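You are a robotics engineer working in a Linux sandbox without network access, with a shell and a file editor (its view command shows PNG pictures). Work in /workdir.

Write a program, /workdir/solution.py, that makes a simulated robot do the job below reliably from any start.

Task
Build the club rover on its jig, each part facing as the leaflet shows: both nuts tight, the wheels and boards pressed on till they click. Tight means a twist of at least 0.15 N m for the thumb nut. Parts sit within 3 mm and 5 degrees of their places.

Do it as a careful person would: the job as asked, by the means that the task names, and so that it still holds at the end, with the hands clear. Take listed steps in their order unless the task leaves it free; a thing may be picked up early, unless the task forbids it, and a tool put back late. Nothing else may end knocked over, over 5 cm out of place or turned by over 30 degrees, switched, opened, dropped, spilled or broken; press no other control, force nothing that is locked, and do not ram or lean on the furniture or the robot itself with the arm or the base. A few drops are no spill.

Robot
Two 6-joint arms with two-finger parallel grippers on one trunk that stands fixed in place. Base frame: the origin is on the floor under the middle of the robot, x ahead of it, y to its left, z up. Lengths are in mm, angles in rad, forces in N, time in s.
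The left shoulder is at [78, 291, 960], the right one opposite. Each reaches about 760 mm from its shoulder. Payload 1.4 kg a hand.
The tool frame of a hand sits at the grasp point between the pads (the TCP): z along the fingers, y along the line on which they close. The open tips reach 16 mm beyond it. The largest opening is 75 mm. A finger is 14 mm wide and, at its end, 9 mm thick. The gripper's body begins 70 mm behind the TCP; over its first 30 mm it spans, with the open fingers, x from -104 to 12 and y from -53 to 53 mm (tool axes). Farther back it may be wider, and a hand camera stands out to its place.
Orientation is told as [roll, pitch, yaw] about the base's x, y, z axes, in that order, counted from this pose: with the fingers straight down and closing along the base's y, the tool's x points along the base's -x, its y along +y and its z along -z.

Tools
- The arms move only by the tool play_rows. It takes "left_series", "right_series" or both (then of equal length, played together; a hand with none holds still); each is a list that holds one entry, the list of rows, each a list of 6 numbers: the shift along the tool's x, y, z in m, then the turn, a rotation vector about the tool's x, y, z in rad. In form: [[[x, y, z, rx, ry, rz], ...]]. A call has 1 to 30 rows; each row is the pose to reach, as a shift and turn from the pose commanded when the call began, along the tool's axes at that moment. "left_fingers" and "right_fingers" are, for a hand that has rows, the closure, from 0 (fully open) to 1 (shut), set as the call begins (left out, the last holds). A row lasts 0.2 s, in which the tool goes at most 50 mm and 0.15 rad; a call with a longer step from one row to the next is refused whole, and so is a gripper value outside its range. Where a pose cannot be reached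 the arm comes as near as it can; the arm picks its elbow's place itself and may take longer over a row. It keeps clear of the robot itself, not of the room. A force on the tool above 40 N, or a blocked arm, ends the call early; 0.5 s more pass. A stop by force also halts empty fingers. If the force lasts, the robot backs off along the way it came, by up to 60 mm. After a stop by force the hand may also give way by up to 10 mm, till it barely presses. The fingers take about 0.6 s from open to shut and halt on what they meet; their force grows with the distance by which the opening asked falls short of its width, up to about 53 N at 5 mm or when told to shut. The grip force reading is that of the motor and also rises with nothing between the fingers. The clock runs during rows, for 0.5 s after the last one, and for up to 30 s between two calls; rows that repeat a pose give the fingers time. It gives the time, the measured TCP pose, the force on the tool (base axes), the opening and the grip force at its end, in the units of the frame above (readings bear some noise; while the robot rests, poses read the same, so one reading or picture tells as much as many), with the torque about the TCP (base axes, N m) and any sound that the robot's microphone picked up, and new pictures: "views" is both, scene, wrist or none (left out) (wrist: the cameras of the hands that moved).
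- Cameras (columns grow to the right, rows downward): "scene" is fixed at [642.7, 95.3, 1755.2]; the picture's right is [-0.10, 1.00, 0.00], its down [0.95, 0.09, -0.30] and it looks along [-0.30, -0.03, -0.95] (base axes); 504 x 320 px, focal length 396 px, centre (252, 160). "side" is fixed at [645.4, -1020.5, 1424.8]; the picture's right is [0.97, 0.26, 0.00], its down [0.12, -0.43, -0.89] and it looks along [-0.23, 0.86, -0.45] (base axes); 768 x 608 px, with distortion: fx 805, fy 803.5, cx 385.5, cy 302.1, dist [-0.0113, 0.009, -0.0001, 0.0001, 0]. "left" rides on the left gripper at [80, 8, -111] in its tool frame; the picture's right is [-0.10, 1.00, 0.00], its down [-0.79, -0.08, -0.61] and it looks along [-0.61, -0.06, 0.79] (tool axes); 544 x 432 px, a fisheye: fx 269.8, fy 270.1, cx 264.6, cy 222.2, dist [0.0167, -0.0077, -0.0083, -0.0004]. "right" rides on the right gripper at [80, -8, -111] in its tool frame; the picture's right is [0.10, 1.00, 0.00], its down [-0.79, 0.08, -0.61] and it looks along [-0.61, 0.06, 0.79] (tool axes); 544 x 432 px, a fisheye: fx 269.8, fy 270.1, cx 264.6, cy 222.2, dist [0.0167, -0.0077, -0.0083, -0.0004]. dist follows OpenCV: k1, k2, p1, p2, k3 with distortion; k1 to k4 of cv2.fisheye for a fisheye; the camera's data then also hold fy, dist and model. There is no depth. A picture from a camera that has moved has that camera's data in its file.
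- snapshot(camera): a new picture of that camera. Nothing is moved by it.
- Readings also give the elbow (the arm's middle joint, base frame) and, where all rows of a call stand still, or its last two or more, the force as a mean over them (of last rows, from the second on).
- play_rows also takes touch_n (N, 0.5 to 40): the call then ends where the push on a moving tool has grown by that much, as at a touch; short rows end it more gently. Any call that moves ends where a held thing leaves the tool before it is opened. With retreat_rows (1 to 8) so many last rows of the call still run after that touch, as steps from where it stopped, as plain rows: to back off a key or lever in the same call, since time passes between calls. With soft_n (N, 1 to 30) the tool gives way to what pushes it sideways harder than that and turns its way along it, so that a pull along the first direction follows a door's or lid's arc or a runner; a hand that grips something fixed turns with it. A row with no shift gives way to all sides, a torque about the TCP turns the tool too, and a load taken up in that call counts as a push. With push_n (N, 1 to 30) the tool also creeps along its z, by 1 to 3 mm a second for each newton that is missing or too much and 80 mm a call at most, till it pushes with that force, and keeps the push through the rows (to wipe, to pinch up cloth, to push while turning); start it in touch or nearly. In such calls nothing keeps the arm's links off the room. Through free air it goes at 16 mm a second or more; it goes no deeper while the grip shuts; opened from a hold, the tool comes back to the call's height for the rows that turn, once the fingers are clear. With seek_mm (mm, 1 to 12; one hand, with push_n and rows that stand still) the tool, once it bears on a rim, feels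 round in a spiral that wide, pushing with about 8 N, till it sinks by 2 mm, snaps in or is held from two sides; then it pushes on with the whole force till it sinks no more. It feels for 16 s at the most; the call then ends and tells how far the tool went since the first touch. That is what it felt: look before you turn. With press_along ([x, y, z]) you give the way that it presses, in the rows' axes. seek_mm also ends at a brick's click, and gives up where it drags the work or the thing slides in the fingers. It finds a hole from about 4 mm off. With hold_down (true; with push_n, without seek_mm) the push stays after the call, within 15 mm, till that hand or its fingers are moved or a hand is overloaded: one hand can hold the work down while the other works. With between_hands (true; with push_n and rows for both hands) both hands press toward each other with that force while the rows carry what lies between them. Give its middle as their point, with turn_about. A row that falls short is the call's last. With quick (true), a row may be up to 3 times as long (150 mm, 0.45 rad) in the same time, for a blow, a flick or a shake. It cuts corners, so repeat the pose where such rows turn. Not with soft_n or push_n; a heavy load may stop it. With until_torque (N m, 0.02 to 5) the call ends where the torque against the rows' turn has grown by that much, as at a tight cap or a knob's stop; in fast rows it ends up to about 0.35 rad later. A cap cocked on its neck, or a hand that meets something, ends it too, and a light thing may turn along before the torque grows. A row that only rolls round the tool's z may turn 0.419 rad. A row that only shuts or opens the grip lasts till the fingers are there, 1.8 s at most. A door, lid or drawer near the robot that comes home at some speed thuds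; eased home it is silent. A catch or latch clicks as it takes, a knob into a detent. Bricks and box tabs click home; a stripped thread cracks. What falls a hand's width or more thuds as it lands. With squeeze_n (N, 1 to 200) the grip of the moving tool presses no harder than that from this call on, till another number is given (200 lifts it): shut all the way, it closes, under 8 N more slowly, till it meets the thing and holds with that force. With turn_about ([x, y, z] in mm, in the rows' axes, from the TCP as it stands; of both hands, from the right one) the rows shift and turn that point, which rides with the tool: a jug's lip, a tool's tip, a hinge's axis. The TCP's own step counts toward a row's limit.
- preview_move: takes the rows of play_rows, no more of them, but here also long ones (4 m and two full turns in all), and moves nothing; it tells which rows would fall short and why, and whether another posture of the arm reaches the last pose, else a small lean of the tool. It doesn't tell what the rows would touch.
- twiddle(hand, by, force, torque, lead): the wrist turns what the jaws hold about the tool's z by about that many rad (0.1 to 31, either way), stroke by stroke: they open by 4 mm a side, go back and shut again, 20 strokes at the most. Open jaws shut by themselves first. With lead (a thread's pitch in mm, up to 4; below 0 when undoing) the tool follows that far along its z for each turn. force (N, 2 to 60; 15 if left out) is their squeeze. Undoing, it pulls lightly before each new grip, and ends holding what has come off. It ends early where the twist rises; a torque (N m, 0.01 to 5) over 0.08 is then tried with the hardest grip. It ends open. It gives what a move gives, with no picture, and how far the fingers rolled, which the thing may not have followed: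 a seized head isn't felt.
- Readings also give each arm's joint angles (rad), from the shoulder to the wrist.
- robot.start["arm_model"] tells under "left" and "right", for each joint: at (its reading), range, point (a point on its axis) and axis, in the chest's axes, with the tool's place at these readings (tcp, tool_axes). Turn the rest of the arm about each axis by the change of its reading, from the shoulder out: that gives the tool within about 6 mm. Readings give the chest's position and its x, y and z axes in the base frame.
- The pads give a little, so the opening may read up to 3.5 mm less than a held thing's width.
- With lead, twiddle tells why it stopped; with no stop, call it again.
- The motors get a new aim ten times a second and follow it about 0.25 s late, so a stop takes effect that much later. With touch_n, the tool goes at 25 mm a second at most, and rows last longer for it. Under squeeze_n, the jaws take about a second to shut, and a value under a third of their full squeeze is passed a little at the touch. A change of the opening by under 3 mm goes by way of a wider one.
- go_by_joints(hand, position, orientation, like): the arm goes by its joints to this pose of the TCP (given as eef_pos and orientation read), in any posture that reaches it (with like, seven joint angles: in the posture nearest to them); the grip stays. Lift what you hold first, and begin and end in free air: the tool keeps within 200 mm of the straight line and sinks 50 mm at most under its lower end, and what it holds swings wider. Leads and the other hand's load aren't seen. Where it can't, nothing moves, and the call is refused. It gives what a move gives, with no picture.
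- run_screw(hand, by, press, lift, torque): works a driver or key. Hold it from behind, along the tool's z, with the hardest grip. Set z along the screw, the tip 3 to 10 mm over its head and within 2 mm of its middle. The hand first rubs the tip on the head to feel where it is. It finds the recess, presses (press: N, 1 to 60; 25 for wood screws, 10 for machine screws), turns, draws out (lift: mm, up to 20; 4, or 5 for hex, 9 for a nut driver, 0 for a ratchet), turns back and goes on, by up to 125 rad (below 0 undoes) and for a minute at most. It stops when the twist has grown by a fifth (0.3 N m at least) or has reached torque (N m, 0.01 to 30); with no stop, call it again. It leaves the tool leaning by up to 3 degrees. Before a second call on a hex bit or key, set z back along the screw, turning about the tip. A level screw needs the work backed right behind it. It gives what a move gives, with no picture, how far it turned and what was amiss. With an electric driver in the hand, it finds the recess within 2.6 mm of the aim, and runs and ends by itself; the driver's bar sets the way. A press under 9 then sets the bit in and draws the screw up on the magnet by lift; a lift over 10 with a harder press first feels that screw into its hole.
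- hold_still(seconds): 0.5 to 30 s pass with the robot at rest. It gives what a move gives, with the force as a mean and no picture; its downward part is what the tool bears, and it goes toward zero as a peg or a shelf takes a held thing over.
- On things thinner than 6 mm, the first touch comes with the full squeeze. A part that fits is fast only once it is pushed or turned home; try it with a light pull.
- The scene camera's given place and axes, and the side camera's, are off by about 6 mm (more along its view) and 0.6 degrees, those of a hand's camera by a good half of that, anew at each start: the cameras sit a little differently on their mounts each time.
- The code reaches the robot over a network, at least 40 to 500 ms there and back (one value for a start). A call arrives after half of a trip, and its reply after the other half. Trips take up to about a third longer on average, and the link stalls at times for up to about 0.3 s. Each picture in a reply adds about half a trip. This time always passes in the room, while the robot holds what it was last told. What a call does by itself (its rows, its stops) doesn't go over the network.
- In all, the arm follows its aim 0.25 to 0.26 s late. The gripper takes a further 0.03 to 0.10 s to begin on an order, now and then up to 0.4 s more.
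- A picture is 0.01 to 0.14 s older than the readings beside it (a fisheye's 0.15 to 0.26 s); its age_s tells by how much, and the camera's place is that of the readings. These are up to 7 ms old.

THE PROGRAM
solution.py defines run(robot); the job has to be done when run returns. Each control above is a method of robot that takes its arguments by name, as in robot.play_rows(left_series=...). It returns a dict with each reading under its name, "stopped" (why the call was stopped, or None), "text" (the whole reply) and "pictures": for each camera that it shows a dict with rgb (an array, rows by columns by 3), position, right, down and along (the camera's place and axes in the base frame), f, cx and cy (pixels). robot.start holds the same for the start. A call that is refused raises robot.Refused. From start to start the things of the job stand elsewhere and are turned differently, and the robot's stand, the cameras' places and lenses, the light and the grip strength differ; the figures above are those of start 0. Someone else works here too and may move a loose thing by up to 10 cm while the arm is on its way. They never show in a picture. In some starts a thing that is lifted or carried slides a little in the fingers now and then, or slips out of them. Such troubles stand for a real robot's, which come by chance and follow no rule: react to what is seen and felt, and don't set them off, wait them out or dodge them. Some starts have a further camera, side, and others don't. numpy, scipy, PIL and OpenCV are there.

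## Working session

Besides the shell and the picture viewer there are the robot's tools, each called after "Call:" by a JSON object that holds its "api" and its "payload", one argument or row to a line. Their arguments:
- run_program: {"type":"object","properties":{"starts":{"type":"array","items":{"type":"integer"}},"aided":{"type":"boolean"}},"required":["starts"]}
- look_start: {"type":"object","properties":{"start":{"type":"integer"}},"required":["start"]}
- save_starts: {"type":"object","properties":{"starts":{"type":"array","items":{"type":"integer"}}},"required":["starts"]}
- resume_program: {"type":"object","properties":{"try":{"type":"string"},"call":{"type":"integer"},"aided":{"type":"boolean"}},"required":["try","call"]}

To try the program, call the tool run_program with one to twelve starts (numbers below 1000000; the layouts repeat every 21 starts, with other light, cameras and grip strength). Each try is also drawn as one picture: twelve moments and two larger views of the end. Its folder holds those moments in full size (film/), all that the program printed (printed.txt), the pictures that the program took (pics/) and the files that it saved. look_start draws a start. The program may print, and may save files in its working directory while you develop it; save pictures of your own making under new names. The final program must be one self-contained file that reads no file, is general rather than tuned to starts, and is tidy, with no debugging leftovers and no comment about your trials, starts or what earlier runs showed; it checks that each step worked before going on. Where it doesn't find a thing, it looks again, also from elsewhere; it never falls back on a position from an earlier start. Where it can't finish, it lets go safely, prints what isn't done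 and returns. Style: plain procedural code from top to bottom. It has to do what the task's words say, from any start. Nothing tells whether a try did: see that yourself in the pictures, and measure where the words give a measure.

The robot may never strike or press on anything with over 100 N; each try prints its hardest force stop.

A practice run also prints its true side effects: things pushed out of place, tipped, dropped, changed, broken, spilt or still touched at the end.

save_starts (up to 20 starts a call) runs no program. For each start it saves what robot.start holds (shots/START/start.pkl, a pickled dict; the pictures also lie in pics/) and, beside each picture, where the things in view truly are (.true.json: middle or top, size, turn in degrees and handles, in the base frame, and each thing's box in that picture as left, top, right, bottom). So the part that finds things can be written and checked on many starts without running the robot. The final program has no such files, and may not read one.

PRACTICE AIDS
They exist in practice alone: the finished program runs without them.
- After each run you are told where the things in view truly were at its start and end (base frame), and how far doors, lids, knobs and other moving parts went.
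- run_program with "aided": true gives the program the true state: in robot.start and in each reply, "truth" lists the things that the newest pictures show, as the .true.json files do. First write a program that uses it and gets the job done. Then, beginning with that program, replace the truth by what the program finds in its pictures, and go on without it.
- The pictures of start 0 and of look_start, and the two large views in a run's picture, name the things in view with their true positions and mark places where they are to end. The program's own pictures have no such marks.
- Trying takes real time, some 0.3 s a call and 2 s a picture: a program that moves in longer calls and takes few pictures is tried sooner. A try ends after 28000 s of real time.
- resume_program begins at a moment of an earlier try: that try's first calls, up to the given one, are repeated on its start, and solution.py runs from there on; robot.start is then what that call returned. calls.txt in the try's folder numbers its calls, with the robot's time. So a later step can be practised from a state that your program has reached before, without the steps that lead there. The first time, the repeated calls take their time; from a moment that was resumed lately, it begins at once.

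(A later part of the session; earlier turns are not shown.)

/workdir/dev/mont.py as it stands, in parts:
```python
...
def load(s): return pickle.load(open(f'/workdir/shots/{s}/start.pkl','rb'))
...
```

View /workdir/v/m0.png

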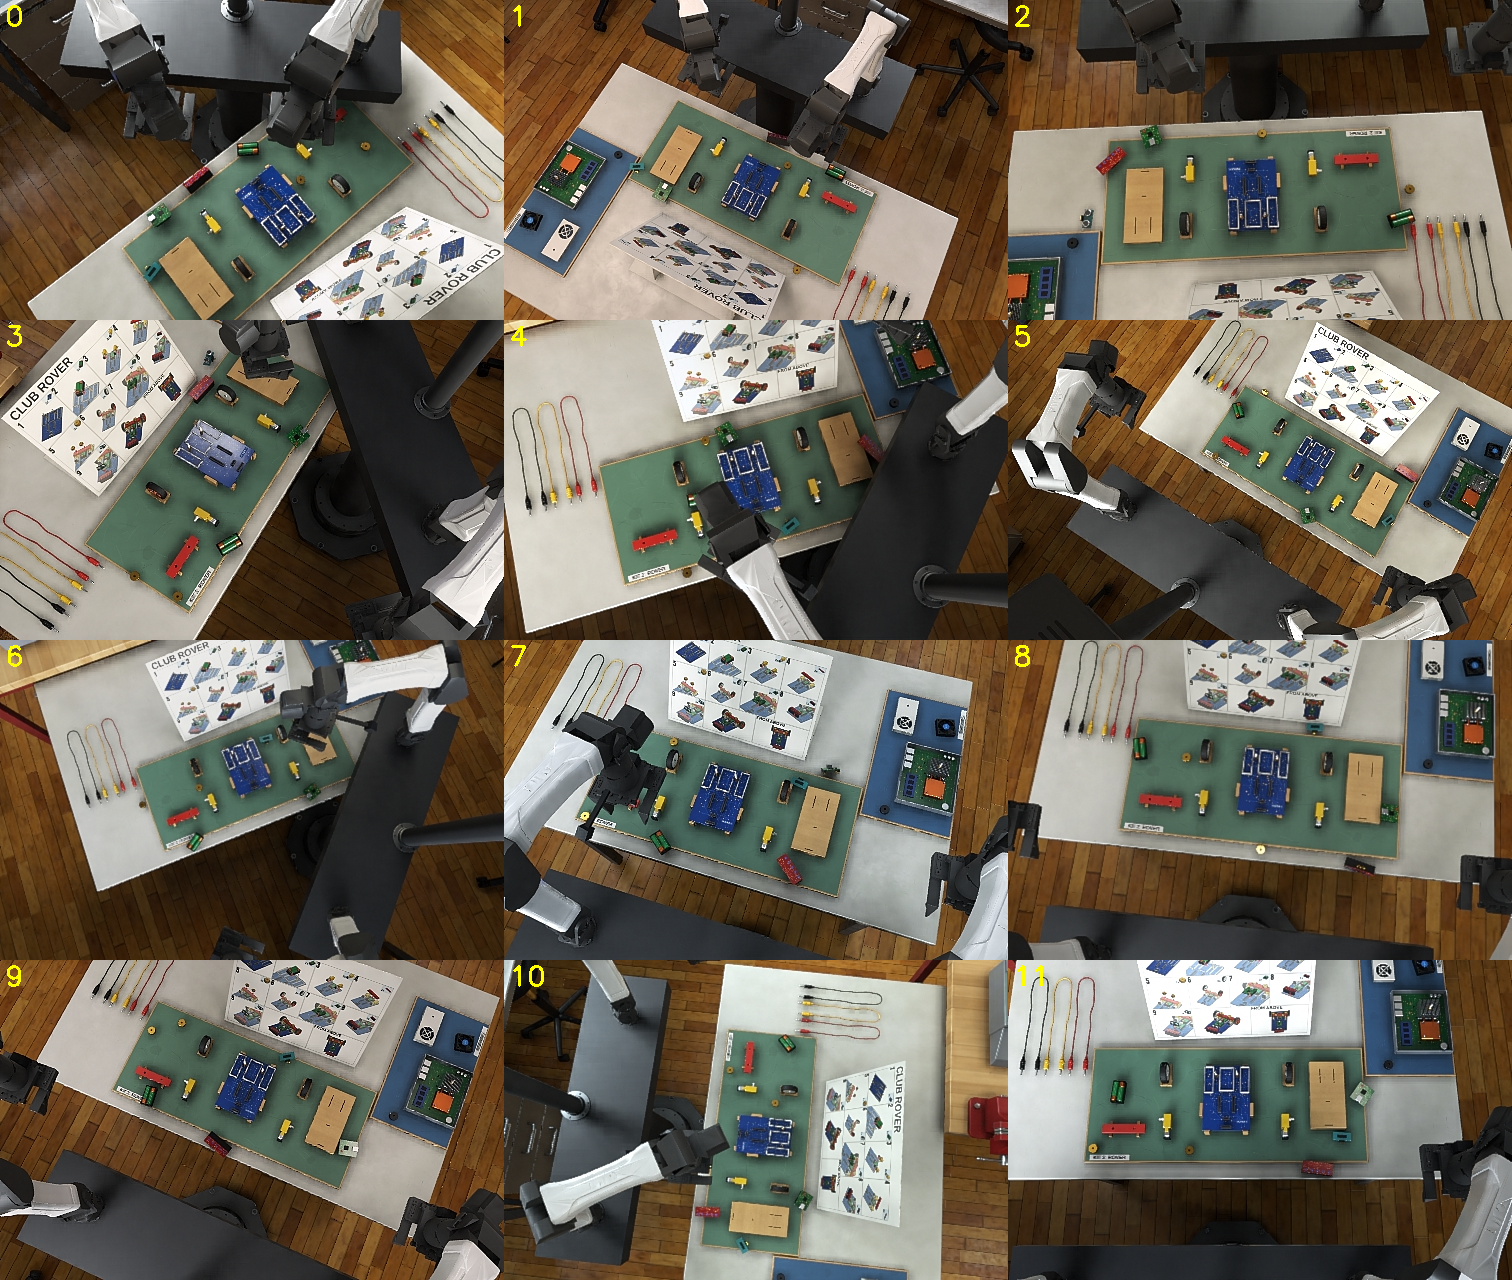

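View /workdir/v/m1.png

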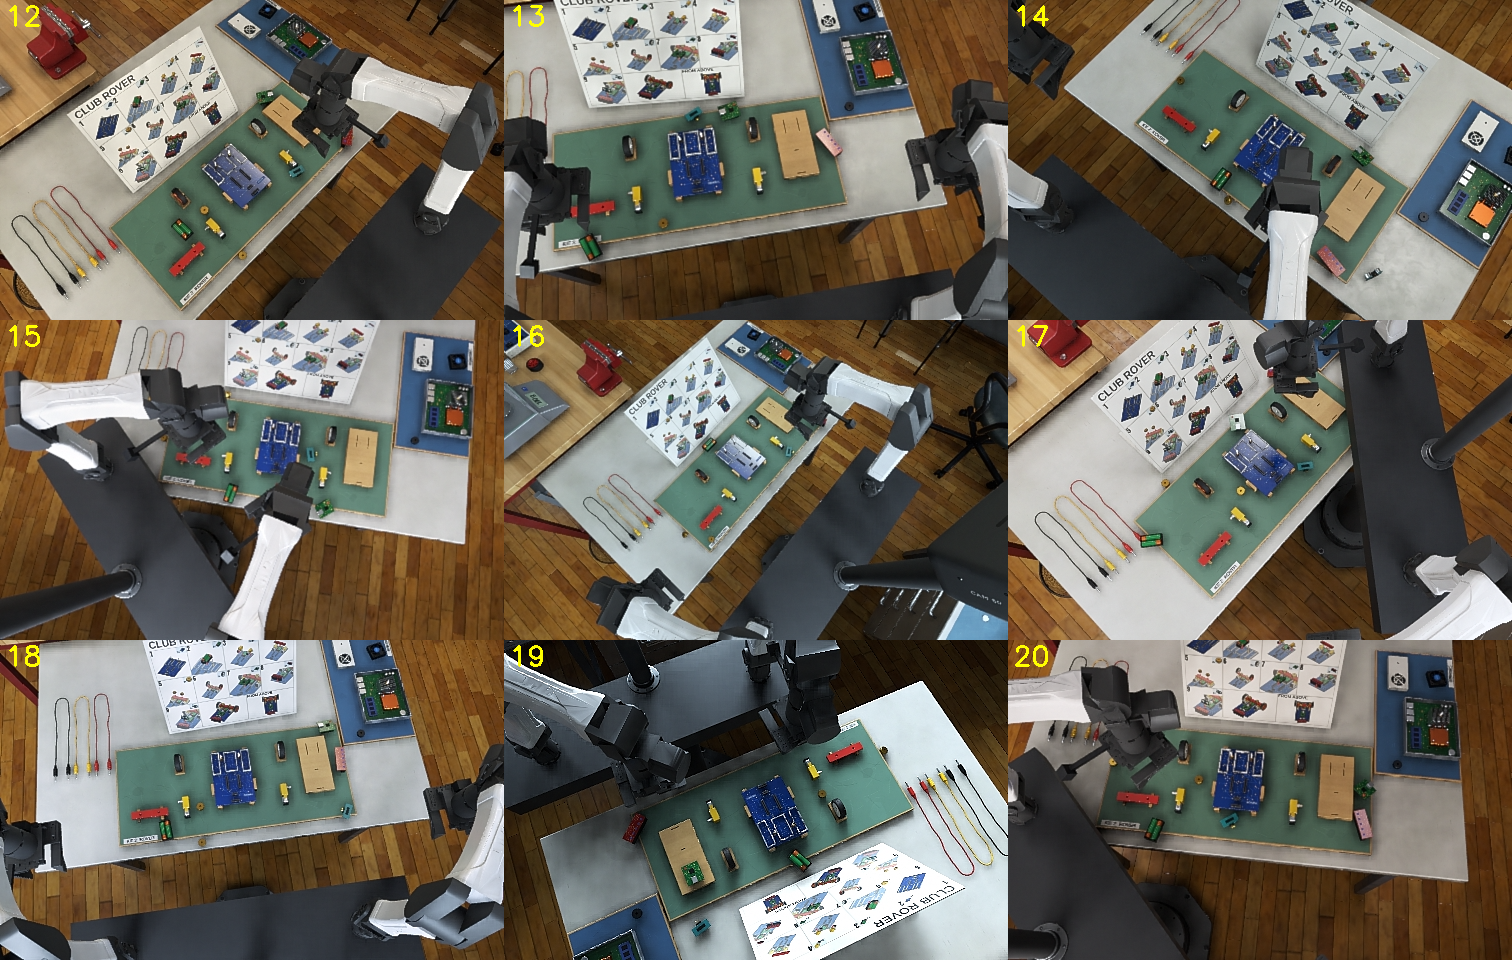

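View /workdir/v/side0.png

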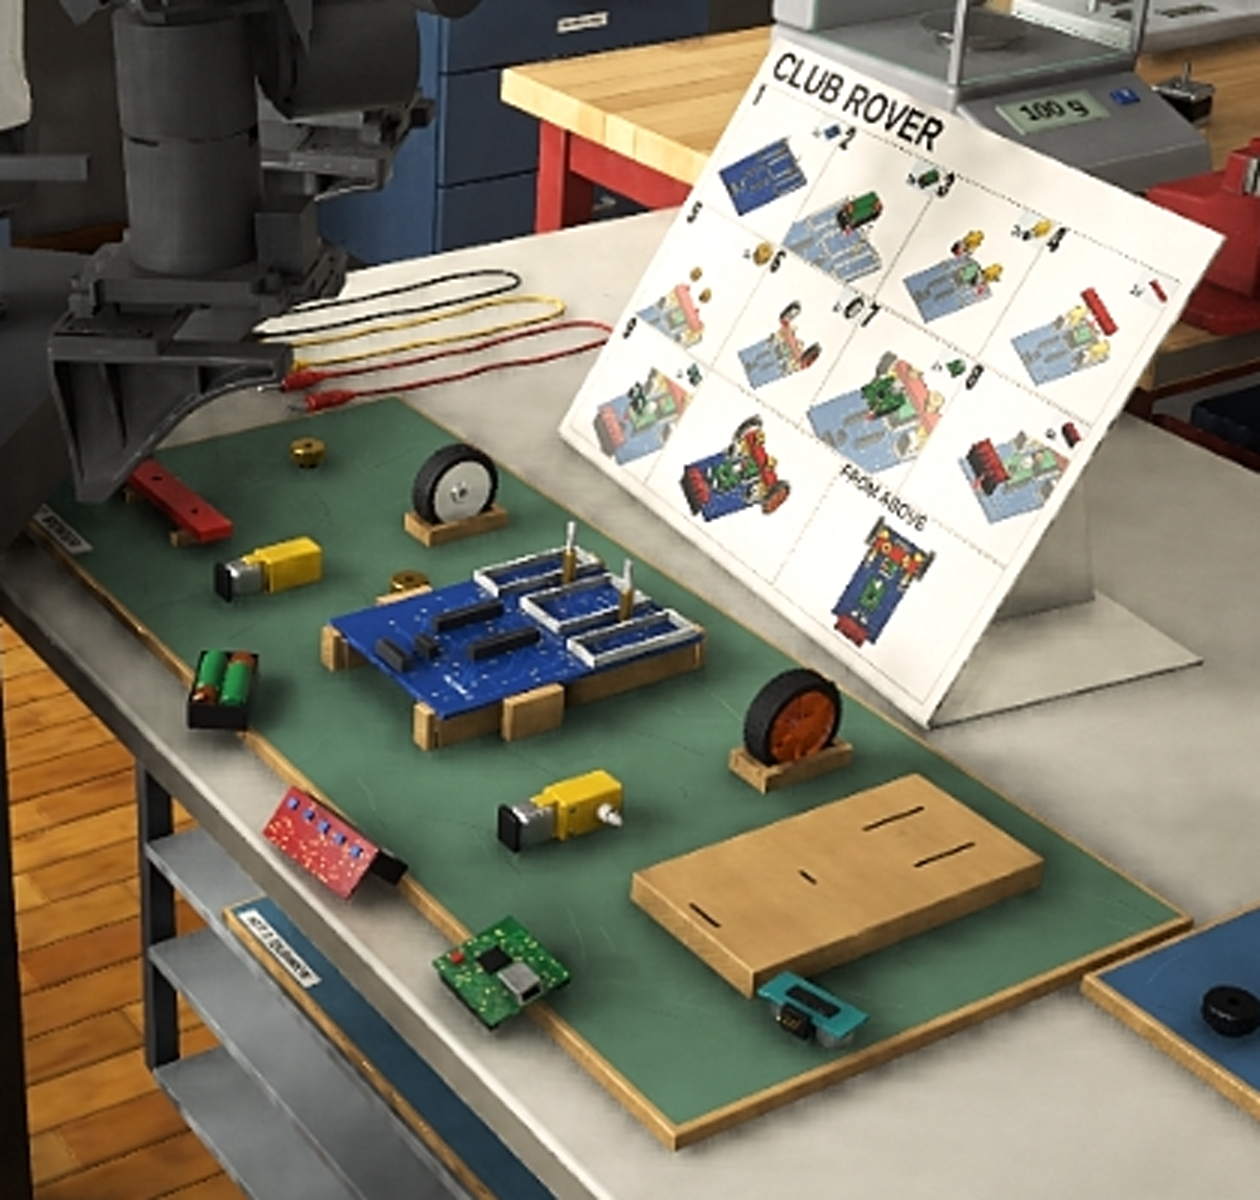

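```bash
cd /workdir; cat > dev/tab.py <<'E'
import json, numpy as np, glob, pickle
def things(s):
    out={}
    for f in glob.glob(f'/workdir/shots/{s}/pics/*.true.json'):
        for t in json.load(open(f))['things']:
            out[(t['name'],tuple(t['centre']))]=t
    return list(out.values())
if __name__=='__main__':
    rows={}
    for s in range(23):
        T=things(s)
        ch=[t for t in T if t['name']=='rover chassis'][0]
        a=np.radians(ch['yaw']); R=np.array([[np.cos(a),-np.sin(a),0],[np.sin(a),np.cos(a),0],[0,0,1]])
        d=pickle.load(open(f'/workdir/shots/{s}/start.pkl','rb'))
        print(s,'chassis',ch['centre'],ch['yaw'],'L',d['left_eef_pos'],d['left_orientation'],'R',d['right_eef_pos'],d['right_orientation'],'chest',d['chest position'])
        for t in T:
            p=R.T@(np.array(t['centre'])-np.array(ch['centre'])*[1,1,0])
            rows.setdefault(t['name'],[]).append((s,np.round(p).astype(int).tolist(),int((t['yaw']-ch['yaw']+180)%360-180),t['tilt'],t['size']))
    for n,r in rows.items():
        print(n,r[0][4])
        if 'banana' in n: continue
        print('  '+'; '.join(f"{x[0]}:{x[1][0]},{x[1][1]},{x[1][2]} y{x[2]} t{x[3]}" for x in r))
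E
python3 dev/tab.py
```

```text
0 chassis [456.0, 145.0, 787.0] -45.0 L [290.7, 167.8, 984.5] [0.0, -0.009, 0.0] R [314.2, -109.2, 984.4] [0.01, 0.002, 0.004] chest [0.0, -0.2, 960.0]
1 chassis [475.0, 130.0, 787.0] -90.0 L [302.4, 256.0, 983.9] [-0.007, -0.01, 0.003] R [266.5, -70.7, 984.4] [0.016, -0.017, 0.002] chest [0.0, 0.1, 960.1]
2 chassis [525.0, -20.0, 787.0] -90.0 L [276.1, 445.1, 983.4] [0.016, 0.011, 0.001] R [299.9, -150.2, 1016.9] [0.014, -0.014, 0.0] chest [-0.1, 0.0, 960.2]
3 chassis [499.0, -32.0, 787.0] -135.0 L [259.2, 469.4, 982.7] [0.023, 0.002, 0.004] R [311.4, -120.2, 984.3] [0.009, -0.002, 0.0] chest [0.1, 0.0, 960.0]
4 chassis [428.0, -32.0, 787.0] -135.0 L [305.3, 137.2, 984.4] [-0.009, -0.004, 0.002] R [266.7, -453.9, 981.8] [-0.019, 0.002, -0.002] chest [0.1, 0.1, 960.0]Traceback (most recent call last):
  File "/workdir/dev/tab.py", line 12, in <module>
    ch=[t for t in T if t['name']=='rover chassis'][0]
       ~~~~~~~~~~~~~~~~~~~~~~~~~~~~~~~~~~~~~~~~~~~~^^^
IndexError: list index out of range
```

Call:
{"api": "look_start", "payload": {
  "start": 11
}}

```text
time_s: 0.0
left_eef_pos: [266.7, 453.1, 981.2]
left_orientation: [0.019, 0.005, 0.002]
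left_wrist_force: [0.8, -0.2, -0.2]
left_wrist_torque: [0.03, 0.01, 0.03]
left_finger_gap: 74.8
left_grip_force: 0.0
left_joint angles: [-0.539, 0.077, 0.0, 1.744, 1.318, 1.59, -0.536]
left_elbow: [96.2, 315.7, 1221.6]
right_eef_pos: [256.1, -473.5, 983.0]
right_orientation: [-0.012, -0.004, -0.002]
right_wrist_force: [0.3, 0.5, 0.6]
right_wrist_torque: [0.02, -0.03, -0.02]
right_finger_gap: 75.0
right_grip_force: 0.1
right_joint angles: [-0.621, 0.082, 0.0, 1.728, 1.321, 1.58, -0.62]
right_elbow: [93.7, -325.4, 1221.2]
chest position: [0.0, 0.1, 959.9]
chest axes: [[1.0, -0.0004, 0.0], [0.0004, 1.0, 0.0], [0.0, 0.0, 1.0]]
pictures: runs/003_start11/pics/000_scene.png, runs/003_start11/pics/000_right.png, runs/003_start11/pics/000_left.png, runs/003_start11/pics/000_side.png
```

```bash
cd /workdir; python3 - <<'E'
import sys; sys.path.insert(0,'dev')
from tab import *
for s in range(21):
    print(s, sorted(t['name'] for t in things(s)))
E
```

```text
0 ['battery holder', 'controller board', 'drive wheel', 'drive wheel', 'gear motor', 'gear motor', 'green work board', 'line sensor', 'motor clamp', 'red banana plug', 'red banana plug', 'rover chassis', 'rover leaflet', 'sonar module', 'thumb nut', 'thumb nut']
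1 ['battery holder', 'controller board', 'drive wheel', 'drive wheel', 'gear motor', 'gear motor', 'green work board', 'knurled nut', 'line sensor', 'motor clamp', 'red banana plug', 'rover chassis', 'sonar module', 'thumb nut', 'thumb nut']
2 ['battery holder', 'controller board', 'drive wheel', 'drive wheel', 'gear motor', 'gear motor', 'green work board', 'line sensor', 'motor clamp', 'red banana plug', 'rover chassis', 'sonar module', 'thumb nut', 'thumb nut', 'yellow banana plug', 'yellow banana plug']
3 ['battery holder', 'controller board', 'drive wheel', 'drive wheel', 'gear motor', 'gear motor', 'green work board', 'knurled nut', 'line sensor', 'motor clamp', 'rover chassis', 'rover leaflet', 'sonar module', 'thumb nut', 'thumb nut']
4 ['air duct', 'battery holder', 'class computer', 'controller board', 'drive wheel', 'drive wheel', 'gear motor', 'gear motor', 'knurled nut', 'line sensor', 'motor clamp', 'repair board', 'rover chassis', 'sonar module', 'thumb nut', 'thumb nut']
5 ['battery holder', 'black banana plug', 'black banana plug', 'controller board', 'drive wheel', 'drive wheel', 'gear motor', 'gear motor', 'line sensor', 'motor clamp', 'red banana plug', 'sonar module', 'thumb nut', 'thumb nut', 'yellow banana plug', 'yellow banana plug']
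6 ['battery holder', 'controller board', 'drive wheel', 'drive wheel', 'gear motor', 'gear motor', 'green work board', 'knurled nut', 'line sensor', 'motor clamp', 'rover chassis', 'rover leaflet', 'sonar module', 'thumb nut', 'thumb nut']
7 ['battery holder', 'controller board', 'drive wheel', 'drive wheel', 'gear motor', 'gear motor', 'green work board', 'knurled nut', 'line sensor', 'motor clamp', 'red banana plug', 'rover chassis', 'sonar module', 'thumb nut', 'thumb nut']
8 ['battery holder', 'black banana plug', 'controller board', 'drive wheel', 'drive wheel', 'gear motor', 'gear motor', 'knurled nut', 'line sensor', 'motor clamp', 'red banana plug', 'sonar module', 'thumb nut', 'thumb nut', 'yellow banana plug', 'yellow banana plug']
9 ['battery holder', 'controller board', 'drive wheel', 'drive wheel', 'gear motor', 'gear motor', 'knurled nut', 'line sensor', 'motor clamp', 'sonar module', 'thumb nut', 'thumb nut']
10 ['battery holder', 'black banana plug', 'controller board', 'drive wheel', 'drive wheel', 'gear motor', 'gear motor', 'green work board', 'line sensor', 'motor clamp', 'rover chassis', 'sonar module', 'thumb nut', 'thumb nut', 'yellow banana plug', 'yellow banana plug']
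11 ['battery holder', 'black banana plug', 'controller board', 'drive wheel', 'drive wheel', 'gear motor', 'gear motor', 'knurled nut', 'line sensor', 'motor clamp', 'red banana plug', 'sonar module', 'thumb nut', 'thumb nut', 'yellow banana plug', 'yellow banana plug']
12 ['battery holder', 'black banana plug', 'black banana plug', 'controller board', 'drive wheel', 'drive wheel', 'gear motor', 'gear motor', 'green work board', 'line sensor', 'motor clamp', 'rover chassis', 'sonar module', 'thumb nut', 'thumb nut', 'yellow banana plug']
13 ['battery holder', 'controller board', 'drive wheel', 'drive wheel', 'gear motor', 'gear motor', 'green work board', 'knurled nut', 'line sensor', 'motor clamp', 'red banana plug', 'red banana plug', 'rover chassis', 'sonar module', 'thumb nut', 'thumb nut']
14 ['battery holder', 'controller board', 'drive wheel', 'drive wheel', 'gear motor', 'gear motor', 'green work board', 'line sensor', 'motor clamp', 'rover chassis', 'sonar module', 'thumb nut', 'thumb nut']
15 ['battery holder', 'controller board', 'drive wheel', 'drive wheel', 'gear motor', 'gear motor', 'green work board', 'line sensor', 'motor clamp', 'red banana plug', 'red banana plug', 'rover chassis', 'sonar module', 'thumb nut', 'thumb nut', 'yellow banana plug']
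16 ['battery holder', 'black banana plug', 'black banana plug', 'controller board', 'drive wheel', 'drive wheel', 'gear motor', 'gear motor', 'green work board', 'line sensor', 'motor clamp', 'rover chassis', 'sonar module', 'thumb nut', 'thumb nut', 'yellow banana plug']
17 ['battery holder', 'controller board', 'drive wheel', 'drive wheel', 'gear motor', 'gear motor', 'green work board', 'knurled nut', 'line sensor', 'motor clamp', 'rover chassis', 'rover leaflet', 'sonar module', 'thumb nut', 'thumb nut']
18 ['battery holder', 'black banana plug', 'controller board', 'drive wheel', 'drive wheel', 'gear motor', 'gear motor', 'line sensor', 'motor clamp', 'red banana plug', 'red banana plug', 'sonar module', 'thumb nut', 'thumb nut', 'yellow banana plug', 'yellow banana plug']
19 ['battery holder', 'controller board', 'drive wheel', 'drive wheel', 'gear motor', 'gear motor', 'green work board', 'knurled nut', 'line sensor', 'motor clamp', 'rover chassis', 'rover leaflet', 'sonar module', 'thumb nut', 'thumb nut']
20 ['battery holder', 'controller board', 'drive wheel', 'drive wheel', 'gear motor', 'gear motor', 'green work board', 'line sensor', 'motor clamp', 'red banana plug', 'red banana plug', 'rover chassis', 'sonar module', 'thumb nut', 'thumb nut', 'yellow banana plug']
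```

View /workdir/runs/003_start11/pics/000_side.png

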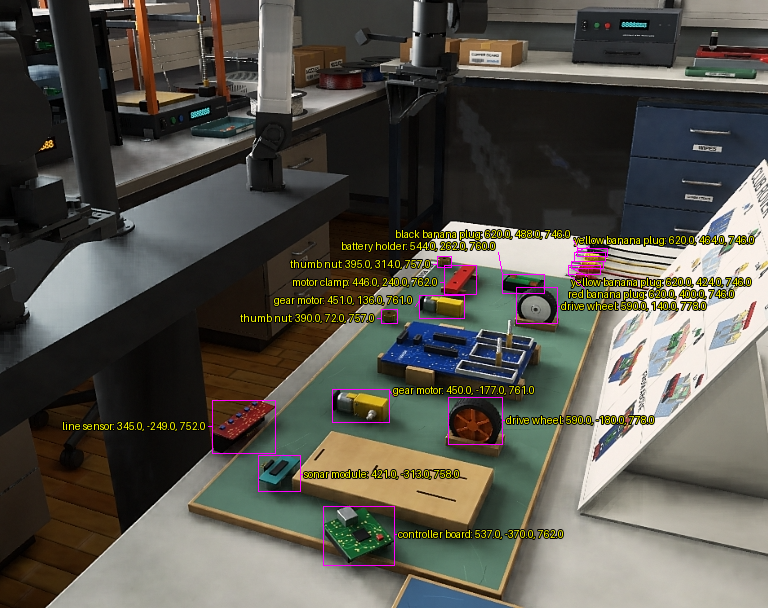

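```bash
cd /workdir; cat > dev/tab.py <<'E'
import json, numpy as np, glob, pickle
def things(s):
    out={}
    for f in glob.glob(f'/workdir/shots/{s}/pics/*.true.json'):
        for t in json.load(open(f))['things']:
            out[(t['name'],tuple(t['centre']))]=t
    return list(out.values())
def frame(T):
    w=[np.array(t['centre']) for t in T if t['name']=='drive wheel']
    w.sort(key=lambda p:-p[1])
    ex=w[1]-w[0]; a=np.arctan2(ex[1],ex[0])
    R=np.array([[np.cos(a),-np.sin(a),0],[np.sin(a),np.cos(a),0],[0,0,1]])
    o=(w[0]+w[1])/2-R@[0,65,0]; o[2]=0
    return o,a,R
if __name__=='__main__':
    rows={}
    for s in range(23):
        T=things(s)
        o,a,R=frame(T)
        d=pickle.load(open(f'/workdir/shots/{s}/start.pkl','rb'))
        print(s,o.round(),round(np.degrees(a),1),'L',np.round(d['left_eef_pos']),'R',np.round(d['right_eef_pos']), 'shoulders',(R.T@(np.array([60,300,0])-o)).round()[:2],(R.T@(np.array([60,-300,0])-o)).round()[:2])
        for t in T:
            p=R.T@(np.array(t['centre'])-o)
            rows.setdefault(t['name'],[]).append((s,np.round(p).astype(int).tolist(),int(round((t['yaw']-np.degrees(a)+180)%360-180)),t['tilt'],t['size']))
    for n,r in rows.items():
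        print(n,r[0][4])
        if 'banana' in n: continue
        if n in('drive wheel','knurled nut','green work board','rover chassis'): r=r[:8]
        print('  '+'; '.join(f"{x[0]}:{x[1][0]},{x[1][1]},{x[1][2]} y{x[2]} t{x[3]}" for x in r))
E
python3 dev/tab.py
```

```text
0 [456. 145.   0.] -45.0 L [291. 168. 984.] R [ 314. -109.  984.] shoulders [-390. -170.] [  35. -595.]
1 [475. 130.   0.] -90.0 L [302. 256. 984.] R [266. -71. 984.] shoulders [-170. -415.] [ 430. -415.]
2 [525. -20.   0.] -90.0 L [276. 445. 983.] R [ 300. -150. 1017.] shoulders [-320. -465.] [ 280. -465.]
3 [498. -32.   0.] -134.9 L [259. 469. 983.] R [ 311. -120.  984.] shoulders [  74. -544.] [ 499. -121.]
4 [428. -32.   0.] -135.0 L [305. 137. 984.] R [ 267. -454.  982.] shoulders [  25. -494.] [450. -70.]
5 [ 525. -120.    0.] -90.2 L [286. 425. 981.] R [ 229. -498.  983.] shoulders [-418. -466.] [ 182. -464.]
6 [498. -32.   0.] -134.9 L [ 258.  470. 1016.] R [ 302. -142.  984.] shoulders [  74. -544.] [ 499. -121.]
7 [475. 130.   0.] -90.0 L [304. 252. 984.] R [ 288. -417.  979.] shoulders [-170. -415.] [ 430. -415.]
8 [525. -20.   0.] -90.0 L [266. 463. 983.] R [ 262. -468.  983.] shoulders [-320. -465.] [ 280. -465.]
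9 [525.  80.   0.] -90.0 L [230. 498. 983.] R [ 284. -424.  982.] shoulders [-220. -465.] [ 380. -465.]
10 [525. -20.   0.] -90.0 L [268. 459. 982.] R [ 312. -117.  984.] shoulders [-320. -465.] [ 280. -465.]
11 [525. -20.   0.] -90.0 L [267. 453. 981.] R [ 256. -474.  983.] shoulders [-320. -465.] [ 280. -465.]
12 [525. -70.   0.] -90.2 L [283. 432. 982.] R [ 345. -238.  984.] shoulders [-368. -466.] [ 232. -464.]
13 [525.  80.   0.] -90.0 L [346. 319. 984.] R [ 298. -400.  981.] shoulders [-220. -465.] [ 380. -465.]
14 [525.  30.   0.] -90.0 L [ 254.  463. 1033.] R [ 309. -134.  986.] shoulders [-270. -465.] [ 330. -465.]
15 [527.  74.   0.] -44.9 L [ 287.  167. 1012.] R [319. -99. 984.] shoulders [-490. -169.] [ -67. -594.]
16 [ 525. -120.    0.] -90.2 L [295. 407. 981.] R [ 325. -291.  984.] shoulders [-418. -466.] [ 182. -464.]
17 [428. -32.   0.] -135.0 L [263. 464. 983.] R [ 294. -159.  984.] shoulders [  25. -494.] [450. -70.]
18 [525. -20.   0.] -90.0 L [279. 435. 983.] R [ 240. -487. 1026.] shoulders [-320. -465.] [ 280. -465.]
19 [425. 180.   0.] -90.0 L [ 308.  248. 1028.] R [269. -57. 984.] shoulders [-120. -365.] [ 480. -365.]
20 [527.  74.   0.] -44.9 L [ 301.  144. 1009.] R [ 280. -432.  981.] shoulders [-490. -169.] [ -67. -594.]
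21 [456. 145.   0.] -45.1 L [ 298.  151. 1007.] R [ 279. -437.  983.] shoulders [-389. -171.] [  36. -594.]
22 [475. 130.   0.] -90.0 L [223. 507. 984.] R [268. -66. 984.] shoulders [-170. -415.] [ 430. -415.]
battery holder [32.0, 58.0, 20.0]
  0:-43,-161,760 y55 t0; 1:-213,-162,760 y90 t0; 2:-351,72,760 y104 t0; 3:-178,-157,760 y-118 t0; 4:-131,-10,760 y87 t0; 5:-324,41,760 y49 t0; 6:-252,-172,757 y125 t17; 7:-110,-160,760 y-128 t0; 8:-336,55,760 y-166 t0; 9:-247,-136,760 y8 t0; 10:-324,44,760 y132 t0; 11:-282,19,760 y175 t0; 12:-217,-8,760 y-178 t0; 13:-268,-170,758 y-162 t17; 14:-56,-144,760 y2 t0; 15:-125,-167,759 y-11 t20; 16:-39,142,760 y91 t0; 17:-361,64,761 y-130 t2; 18:-216,-136,760 y6 t0; 19:-5,144,760 y23 t0; 20:-202,-158,760 y168 t0; 21:-43,-160,760 y55 t0; 22:-213,-162,760 y90 t0
gear motor [22.0, 65.0, 33.0]
  0:-156,-74,761 y176 t90; 0:156,-74,761 y-176 t90; 1:-157,-74,761 y176 t90; 1:157,-74,761 y-176 t90; 2:-156,-74,761 y174 t90; 2:157,-75,761 y-174 t90; 3:-157,-74,761 y176 t90; 3:156,-74,761 y-177 t90; 4:-157,-74,761 y171 t90; 4:157,-74,761 y-172 t90; 5:-156,-74,761 y173 t90; 5:157,-74,761 y-174 t90; 6:-157,-74,761 y174 t90; 6:156,-74,761 y-175 t90; 7:-156,-74,761 y176 t90; 7:157,-75,761 y-176 t90; 8:-156,-74,761 y172 t90; 8:157,-75,761 y-172 t90; 9:-156,-74,761 y174 t90; 9:157,-75,761 y-174 t90; 10:-156,-74,761 y173 t90; 10:157,-75,761 y-174 t90; 11:-156,-74,761 y175 t90; 11:157,-75,761 y-175 t90; 12:-156,-74,761 y173 t90; 12:157,-73,761 y-176 t90; 13:-156,-74,761 y175 t90; 13:157,-75,761 y-176 t90; 14:-156,-74,761 y176 t90; 14:157,-75,761 y-176 t90; 15:-157,-74,761 y176 t90; 15:156,-74,761 y-177 t90; 16:-156,-74,761 y172 t90; 16:157,-74,761 y-173 t90; 17:-157,-74,761 y171 t90; 17:157,-74,761 y-172 t90; 18:-156,-74,761 y176 t90; 18:157,-75,761 y-176 t90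; 19:-156,-74,761 y170 t90; 19:157,-74,761 y-171 t90; 20:-157,-74,761 y176 t90; 20:156,-74,761 y-176 t90; 21:-156,-74,761 y176 t90; 21:156,-74,761 y-176 t90; 22:-157,-74,761 y176 t90; 22:157,-74,761 y-176 t90
motor clamp [108.0, 22.0, 8.0]
  0:-260,-79,762 y0 t0; 1:-260,-79,762 y0 t0; 2:-260,-79,762 y0 t0; 3:-260,-78,762 y0 t0; 4:-260,-79,762 y0 t0; 5:-260,-79,762 y0 t0; 6:-260,-78,762 y0 t0; 7:-260,-79,762 y0 t0; 8:-260,-79,762 y0 t0; 9:-260,-79,762 y0 t0; 10:-260,-79,762 y0 t0; 11:-260,-79,762 y0 t0; 12:-260,-79,762 y0 t0; 13:-260,-79,762 y0 t0; 14:-260,-79,762 y0 t0; 15:-260,-78,762 y0 t0; 16:-260,-79,762 y0 t0; 17:-260,-79,762 y0 t0; 18:-260,-79,762 y0 t0; 19:-260,-79,762 y0 t0; 20:-260,-78,762 y0 t0; 21:-260,-79,762 y0 t0; 22:-260,-79,762 y0 t0
thumb nut [23.0, 23.0, 14.0]
  0:-93,-10,757 y-135 t0; 0:-287,32,757 y28 t0; 1:-231,161,747 y46 t0; 1:-69,-115,757 y147 t0; 2:-31,-158,757 y-174 t0; 2:-385,0,747 y20 t0; 3:-343,-120,757 y85 t0; 3:-356,-7,757 y75 t0; 4:-206,-177,747 y-121 t0; 4:-78,132,757 y-148 t0; 5:-281,159,749 y49 t45; 5:-301,-148,757 y-63 t0; 6:-175,-4,757 y-131 t0; 6:-377,15,747 y-121 t0; 7:-183,125,757 y32 t0; 7:-328,-151,757 y90 t0; 8:-210,44,757 y-164 t0; 8:11,-174,749 y143 t23; 9:-256,105,757 y-85 t0; 9:-328,47,757 y-62 t0; 10:-209,-137,757 y58 t0; 10:-113,24,757 y9 t0; 11:-334,-130,757 y99 t0; 11:-92,-135,757 y173 t0; 12:-147,-176,748 y89 t14; 12:-136,-11,757 y-69 t0; 13:-386,-32,747 y-106 t0; 13:-93,-142,757 y-112 t0; 14:-338,17,757 y25 t0; 14:-5,-176,749 y-23 t45; 15:-195,159,749 y51 t45; 15:-369,-22,749 y-45 t20; 16:-372,-46,749 y81 t45; 16:-319,-137,757 y-106 t0; 17:-95,-19,757 y-53 t0; 17:-223,160,747 y-16 t0; 18:-115,-185,747 y-130 t0; 18:-108,-77,757 y-9 t0; 19:-144,5,757 y121 t0; 19:-370,-41,749 y-94 t18; 20:-347,19,757 y17 t0; 20:-109,-9,757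 y-142 t0; 21:-94,-10,757 y-135 t0; 21:-287,32,757 y28 t0; 22:-231,161,747 y46 t0; 22:-69,-115,757 y147 t0
drive wheel [56.0, 56.0, 16.0]
  0:-160,65,778 y-90 t90; 0:160,65,778 y90 t90; 1:-160,65,778 y-90 t90; 1:160,65,778 y90 t90; 2:-160,65,778 y-90 t90; 2:160,65,778 y90 t90; 3:-160,65,778 y-90 t90; 3:160,65,778 y90 t90
controller board [44.0, 52.0, 24.0]
  0:240,-169,756 y-92 t16; 1:236,137,762 y-180 t0; 2:248,-162,762 y17 t0; 3:160,-156,756 y-105 t16; 4:-21,135,762 y-166 t0; 5:90,-160,762 y42 t0; 6:177,-161,756 y107 t16; 7:261,167,762 y20 t59; 8:327,-50,766 y89 t15; 9:337,-47,762 y-76 t0; 10:189,144,756 y-115 t16; 11:350,12,762 y144 t0; 12:262,134,762 y-123 t4; 13:106,130,762 y100 t0; 14:210,141,756 y81 t16; 15:168,-168,756 y129 t16; 16:360,-25,756 y-153 t16; 17:53,134,762 y142 t0; 18:320,136,756 y93 t16; 19:260,61,772 y0 t0; 20:335,7,766 y-46 t16; 21:240,-168,756 y-92 t16; 22:236,137,762 y-180 t0
line sensor [76.0, 29.0, 25.0]
  0:108,-180,750 y-177 t49; 1:-4,-185,751 y-163 t51; 2:341,-100,762 y44 t0; 3:142,134,762 y-6 t0; 4:321,-9,762 y118 t0; 5:310,152,762 y-4 t0; 6:303,131,762 y114 t0; 7:227,-135,762 y139 t0; 8:265,-192,754 y-13 t90; 9:-7,-183,751 y164 t52; 10:254,-151,762 y94 t0; 11:229,-180,752 y-7 t0; 12:339,-146,762 y-145 t0; 13:346,-4,762 y117 t0; 14:296,-145,762 y165 t0; 15:39,-141,762 y-22 t0; 16:349,-136,762 y-73 t0; 17:262,148,762 y131 t16; 18:339,13,762 y84 t0; 19:358,-114,762 y-137 t0; 20:331,-91,762 y-72 t0; 21:109,-180,750 y-177 t49; 22:-4,-185,751 y-163 t51
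sonar module [45.0, 16.0, 31.0]
  0:333,-71,758 y-167 t90; 1:349,106,758 y29 t90; 2:405,34,747 y85 t97; 3:248,178,747 y18 t97; 4:65,-134,758 y22 t90; 5:339,-27,758 y-112 t90; 6:102,68,758 y173 t90; 7:191,108,758 y-8 t90; 8:121,164,748 y-177 t90; 9:76,131,758 y-146 t90; 10:341,-29,758 y35 t90; 11:293,-104,758 y176 t90; 12:139,-121,758 y165 t90; 13:15,134,758 y-153 t90; 14:399,-104,754 y63 t167; 15:108,-3,758 y-77 t90; 16:154,-139,758 y-151 t90; 17:82,-110,758 y141 t90; 18:325,-150,758 y64 t90; 19:293,187,748 y-168 t90; 20:-10,-117,758 y-146 t90; 21:333,-70,758 y-167 t90; 22:349,106,758 y29 t90
rover chassis [120.0, 172.0, 57.0]
  0:0,0,787 y0 t0; 1:0,0,787 y0 t0; 2:0,0,787 y0 t0; 3:0,1,787 y0 t0; 4:0,1,787 y0 t0; 6:0,1,787 y0 t0; 7:0,0,787 y0 t0; 10:0,0,787 y0 t0
green work board [720.0, 310.0, 34.0]
  0:0,-9,757 y0 t0; 1:0,-9,757 y0 t0; 2:0,-9,757 y0 t0; 3:-1,-9,757 y0 t0; 6:-1,-9,757 y0 t0; 7:0,-9,757 y0 t0; 10:0,-9,757 y0 t0; 12:0,-8,757 y0 t0
red banana plug [12.0, 12.0, 54.0]
rover leaflet [420.0, 193.0, 265.0]
  0:-40,284,873 y-7 t0; 3:-30,277,873 y-3 t0; 6:39,280,873 y2 t0; 17:0,286,873 y0 t0; 19:-21,287,873 y0 t0; 21:-40,284,873 y-7 t0
knurled nut [25.0, 25.0, 14.0]
  1:425,94,757 y-90 t0; 3:425,93,757 y-90 t0; 4:425,95,757 y-90 t0; 6:425,93,757 y-90 t0; 7:425,94,757 y-90 t0; 8:425,94,757 y-90 t0; 9:425,94,757 y-90 t0; 11:425,94,757 y-90 t0
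yellow banana plug [12.0, 12.0, 54.0]
class computer [180.0, 150.0, 54.0]
  4:520,216,777 y90 t0
repair board [420.0, 240.0, 10.0]
  4:485,276,745 y90 t0
air duct [113.0, 57.0, 14.0]
  4:430,399,757 y90 t0
black banana plug [12.0, 12.0, 54.0]
```

```bash
cd /workdir; cat > solution.py <<'E'
import numpy as np, os, pickle, time
from scipy.spatial.transform import Rotation as Rot
R0=np.diag([-1.,1,-1])
def pose(rep,h):
    return np.array(rep[h+'_eef_pos']), Rot.from_euler('xyz',rep[h+'_orientation']).as_matrix()@R0
def run(robot):
    print(os.getcwd(), os.listdir('.'), os.path.exists('/workdir/dev'), os.cpu_count())
    print([m for m in dir(robot) if not m.startswith('_')])
    log=[]
    st={'rep':robot.start}
    cmd={h:pose(robot.start,h) for h in('left','right')}
    def go(h,p,R,views=None,**kw):
        p0,Rc=cmd[h]
        d=Rc.T@(np.array(p)-p0)/1000; r=Rot.from_matrix(Rc.T@R).as_rotvec()
        n=int(max(np.linalg.norm(d)/0.03,np.linalg.norm(r)/0.1))+1
        rows=[list(np.r_[d,r]*(i+1)/n) for i in range(n)]
        rows+= [rows[-1]]*2
        if views: kw['views']=views
        rep=robot.play_rows(**{h+'_series':[rows]},**kw)
        cmd[h]=(np.array(p,float),R)
        pm,Rm=pose(rep,h)
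        print(h,'err',(pm-p).round(1),np.degrees(Rot.from_matrix(Rm@R.T).as_rotvec()).round(1),rep['stopped'],rep[h+'_wrist_force'])
        log.append(rep); return rep
    def ori(yaw,pitch=0,roll=0):
        return Rot.from_euler('xyz',np.radians([roll,-pitch,yaw])).as_matrix()@R0
    print(robot.start.get('truth'))
    r=go('left',[400,150,1000],ori(0,10),'wrist'); print(r['text']); print(r.keys())
    for y in (130,30,-70,-170):
        go('left',[640,y,975],ori(0,25),'wrist')
        go('left',[610,y,915],ori(0,25),'wrist')
    go('left',[500,0,950],ori(0,0),'wrist')
    go('left',[540,-20,850],ori(0,0),'wrist')
    go('left',[600,-20,850],ori(0,-20),'wrist')
    go('left',[540,-20,820],ori(0,0),'wrist')
    go('left',[500,-20,810],ori(0,0),'wrist')
    go('left',[540,-20,850],ori(-60,0),'wrist')
    go('left',[540,-20,850],ori(-100,0),'wrist')
    go('left',[540,-20,850],ori(-20,0),'wrist')
    r=go('left',[540,-20,850],ori(70,0),'wrist')
    print(r['text'])
    print(robot.preview_move(left_series=[[[0,0,0,0,0,1.5]]]))
    pickle.dump(log,open('log.pkl','wb'))
E
```

```text
(no output)
```

Call:
{"api": "run_program", "payload": {
  "starts": [11],
  "aided": true
}}

```text
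start 11: the program ran to its end; ended at 40 s after 19 calls; force stops 0; side effects: none; picture: runs/004_start11/film.png
truly, at the start (base frame, mm): battery holder middle [544.0, 262.0, 760.0], turned 85.0 degrees; gear motor middle [451.0, 136.0, 761.0], turned 85.0 degrees; gear motor middle [450.0, -177.0, 761.0], turned 95.0 degrees; motor clamp middle [446.0, 240.0, 762.0], turned -90.0 degrees; thumb nut middle [395.0, 314.0, 757.0], turned 9.0 degrees; thumb nut middle [390.0, 72.0, 757.0], turned 83.0 degrees; drive wheel middle [590.0, 140.0, 778.0], turned 180.0 degrees; drive wheel middle [590.0, -180.0, 778.0], turned 0.0 degrees; controller board middle [537.0, -370.0, 762.0], turned 54.0 degrees; line sensor middle [345.0, -249.0, 752.0], turned -97.0 degrees; sonar module middle [421.0, -313.0, 758.0], turned 86.0 degrees; knurled nut middle [619.0, -445.0, 757.0], turned 180.0 degrees; yellow banana plug middle [620.0, 464.0, 746.0], turned 91.0 degrees; yellow banana plug middle [620.0, 424.0, 746.0], turned -95.0 degrees; black banana plug middle [620.0, 488.0, 746.0], turned 112.0 degrees; red banana plug middle [620.0, 400.0, 746.0], turned 117.0 degrees
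truly, at the end (base frame, mm): battery holder middle [544.0, 262.0, 760.0], turned 85.0 degrees; gear motor middle [451.0, 136.0, 761.0], turned 85.0 degrees; gear motor middle [450.0, -177.0, 761.0], turned 95.0 degrees; motor clamp middle [446.0, 240.0, 762.0], turned -90.0 degrees; thumb nut middle [395.0, 314.0, 757.0], turned 9.0 degrees; thumb nut middle [376.0, 65.0, 757.0], turned 72.0 degrees; drive wheel middle [590.0, 140.0, 778.0], turned 180.0 degrees; drive wheel middle [589.0, -180.0, 778.0], turned 0.0 degrees; controller board middle [537.0, -370.0, 762.0], turned 54.0 degrees; line sensor middle [345.0, -249.0, 752.0], turned -97.0 degrees; sonar module middle [421.0, -313.0, 758.0], turned 86.0 degrees; rover chassis middle [525.0, -20.0, 787.0], turned -90.0 degrees; green work board middle [516.0, -20.0, 757.0], turned -90.0 degrees; red banana plug middle [620.0, 360.0, 746.0], turned 94.0 degrees; red banana plug middle [620.0, 400.0, 746.0], turned 117.0 degrees; yellow banana plug middle [620.0, 424.0, 746.0], turned -95.0 degrees
 -0.349]
chest position: [0.0, 0.1, 959.9]
chest axes: [[1.0, 0.0, 0.0], [0.0, 1.0, 0.0], [0.0, 0.0, 1.0]]
{'stopped': None, 'text': 'every row is in reach', 'every row is in reach': '', 'truth': [{'name': 'battery holder', 'centre': [544.0, 262.0, 760.0], 'size': [32.0, 58.0, 20.0], 'yaw': 85.0, 'tilt': 0, 'foot_top_z': [750.0, 769.0]}, {'name': 'gear motor', 'centre': [451.0, 136.0, 761.0], 'size': [22.0, 65.0, 33.0], 'yaw': 85.0, 'tilt': 90, 'foot_top_z': [750.0, 772.0]}, {'name': 'gear motor', 'centre': [450.0, -177.0, 761.0], 'size': [22.0, 65.0, 33.0], 'yaw': 95.0, 'tilt': 90, 'foot_top_z': [750.0, 772.0]}, {'name': 'motor clamp', 'centre': [446.0, 240.0, 762.0], 'size': [108.0, 22.0, 8.0], 'yaw': -90.0, 'tilt':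 0, 'foot_top_z': [758.0, 766.0]}, {'name': 'thumb nut', 'centre': [395.0, 314.0, 757.0], 'size': [23.0, 23.0, 14.0], 'yaw': 9.0, 'tilt': 0, 'foot_top_z': [750.0, 764.0]}, {'name': 'thumb nut', 'centre': [376.0, 65.0, 757.0], 'size': [23.0, 23.0, 14.0], 'yaw': 72.0, 'tilt': 0, 'foot_top_z': [750.0, 764.0]}, {'name': 'drive wheel', 'centre': [590.0, 140.0, 778.0], 'size': [56.0, 56.0, 16.0], 'yaw': 180.0, 'tilt': 90, 'foot_top_z': [749.0, 807.0]}, {'name': 'drive wheel', 'centre': [589.0, -180.0, 778.0], 'size': [56.0, 56.0, 16.0], 'yaw': 0.0, 'tilt': 90, 'foot_top_z': [749.0, 807.0]}, {'name': 'controller board', 'centre': [537.0, -370.0, 762.0], 'size': [44.0, 52.0, 24.0], 'yaw': 54.0, 'tilt': 0, 'foot_top_z': [750.0, 774.0]}, {'name': 'line sensor', 'centre': [345.0, -249.0, 752.0], 'size': [76.0, 29.0, 25.0], 'yaw': -97.0, 'tilt': 0, 'foot_top_z': [740.0, 765.0]}, {'name': 'sonar module', 'centre': [421.0, -313.0, 758.0], 'size': [45.0, 16.0, 31.0], 'yaw': 86.0, 'tilt': 90, 'foot_top_z': [750.0, 765.0]}, {'name': 'rover chassis', 'centre': [525.0, -20.0, 787.0], 'size': [120.0, 172.0, 57.0], 'yaw': -90.0, 'tilt': 0, 'foot_top_z': [758.0, 815.0]}, {'name': 'green work board', 'centre': [516.0, -20.0, 757.0], 'size': [720.0, 310.0, 34.0], 'yaw': -90.0, 'tilt': 0, 'foot_top_z': [740.0, 773.0]}, {'name': 'red banana plug', 'centre': [620.0, 360.0, 746.0], 'size': [12.0, 12.0, 54.0], 'yaw': 94.0, 'tilt': 90, 'foot_top_z': [740.0, 752.0]}, {'name': 'red banana plug', 'centre': [620.0, 400.0, 746.0], 'size': [12.0, 12.0, 54.0], 'yaw': 117.0, 'tilt': 90, 'foot_top_z': [740.0, 752.0]}, {'name': 'yellow banana plug', 'centre': [620.0, 424.0, 746.0], 'size': [12.0, 12.0, 54.0], 'yaw': -95.0, 'tilt': 90, 'foot_top_z': [740.0, 752.0]}], 'pictures': {}}
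```

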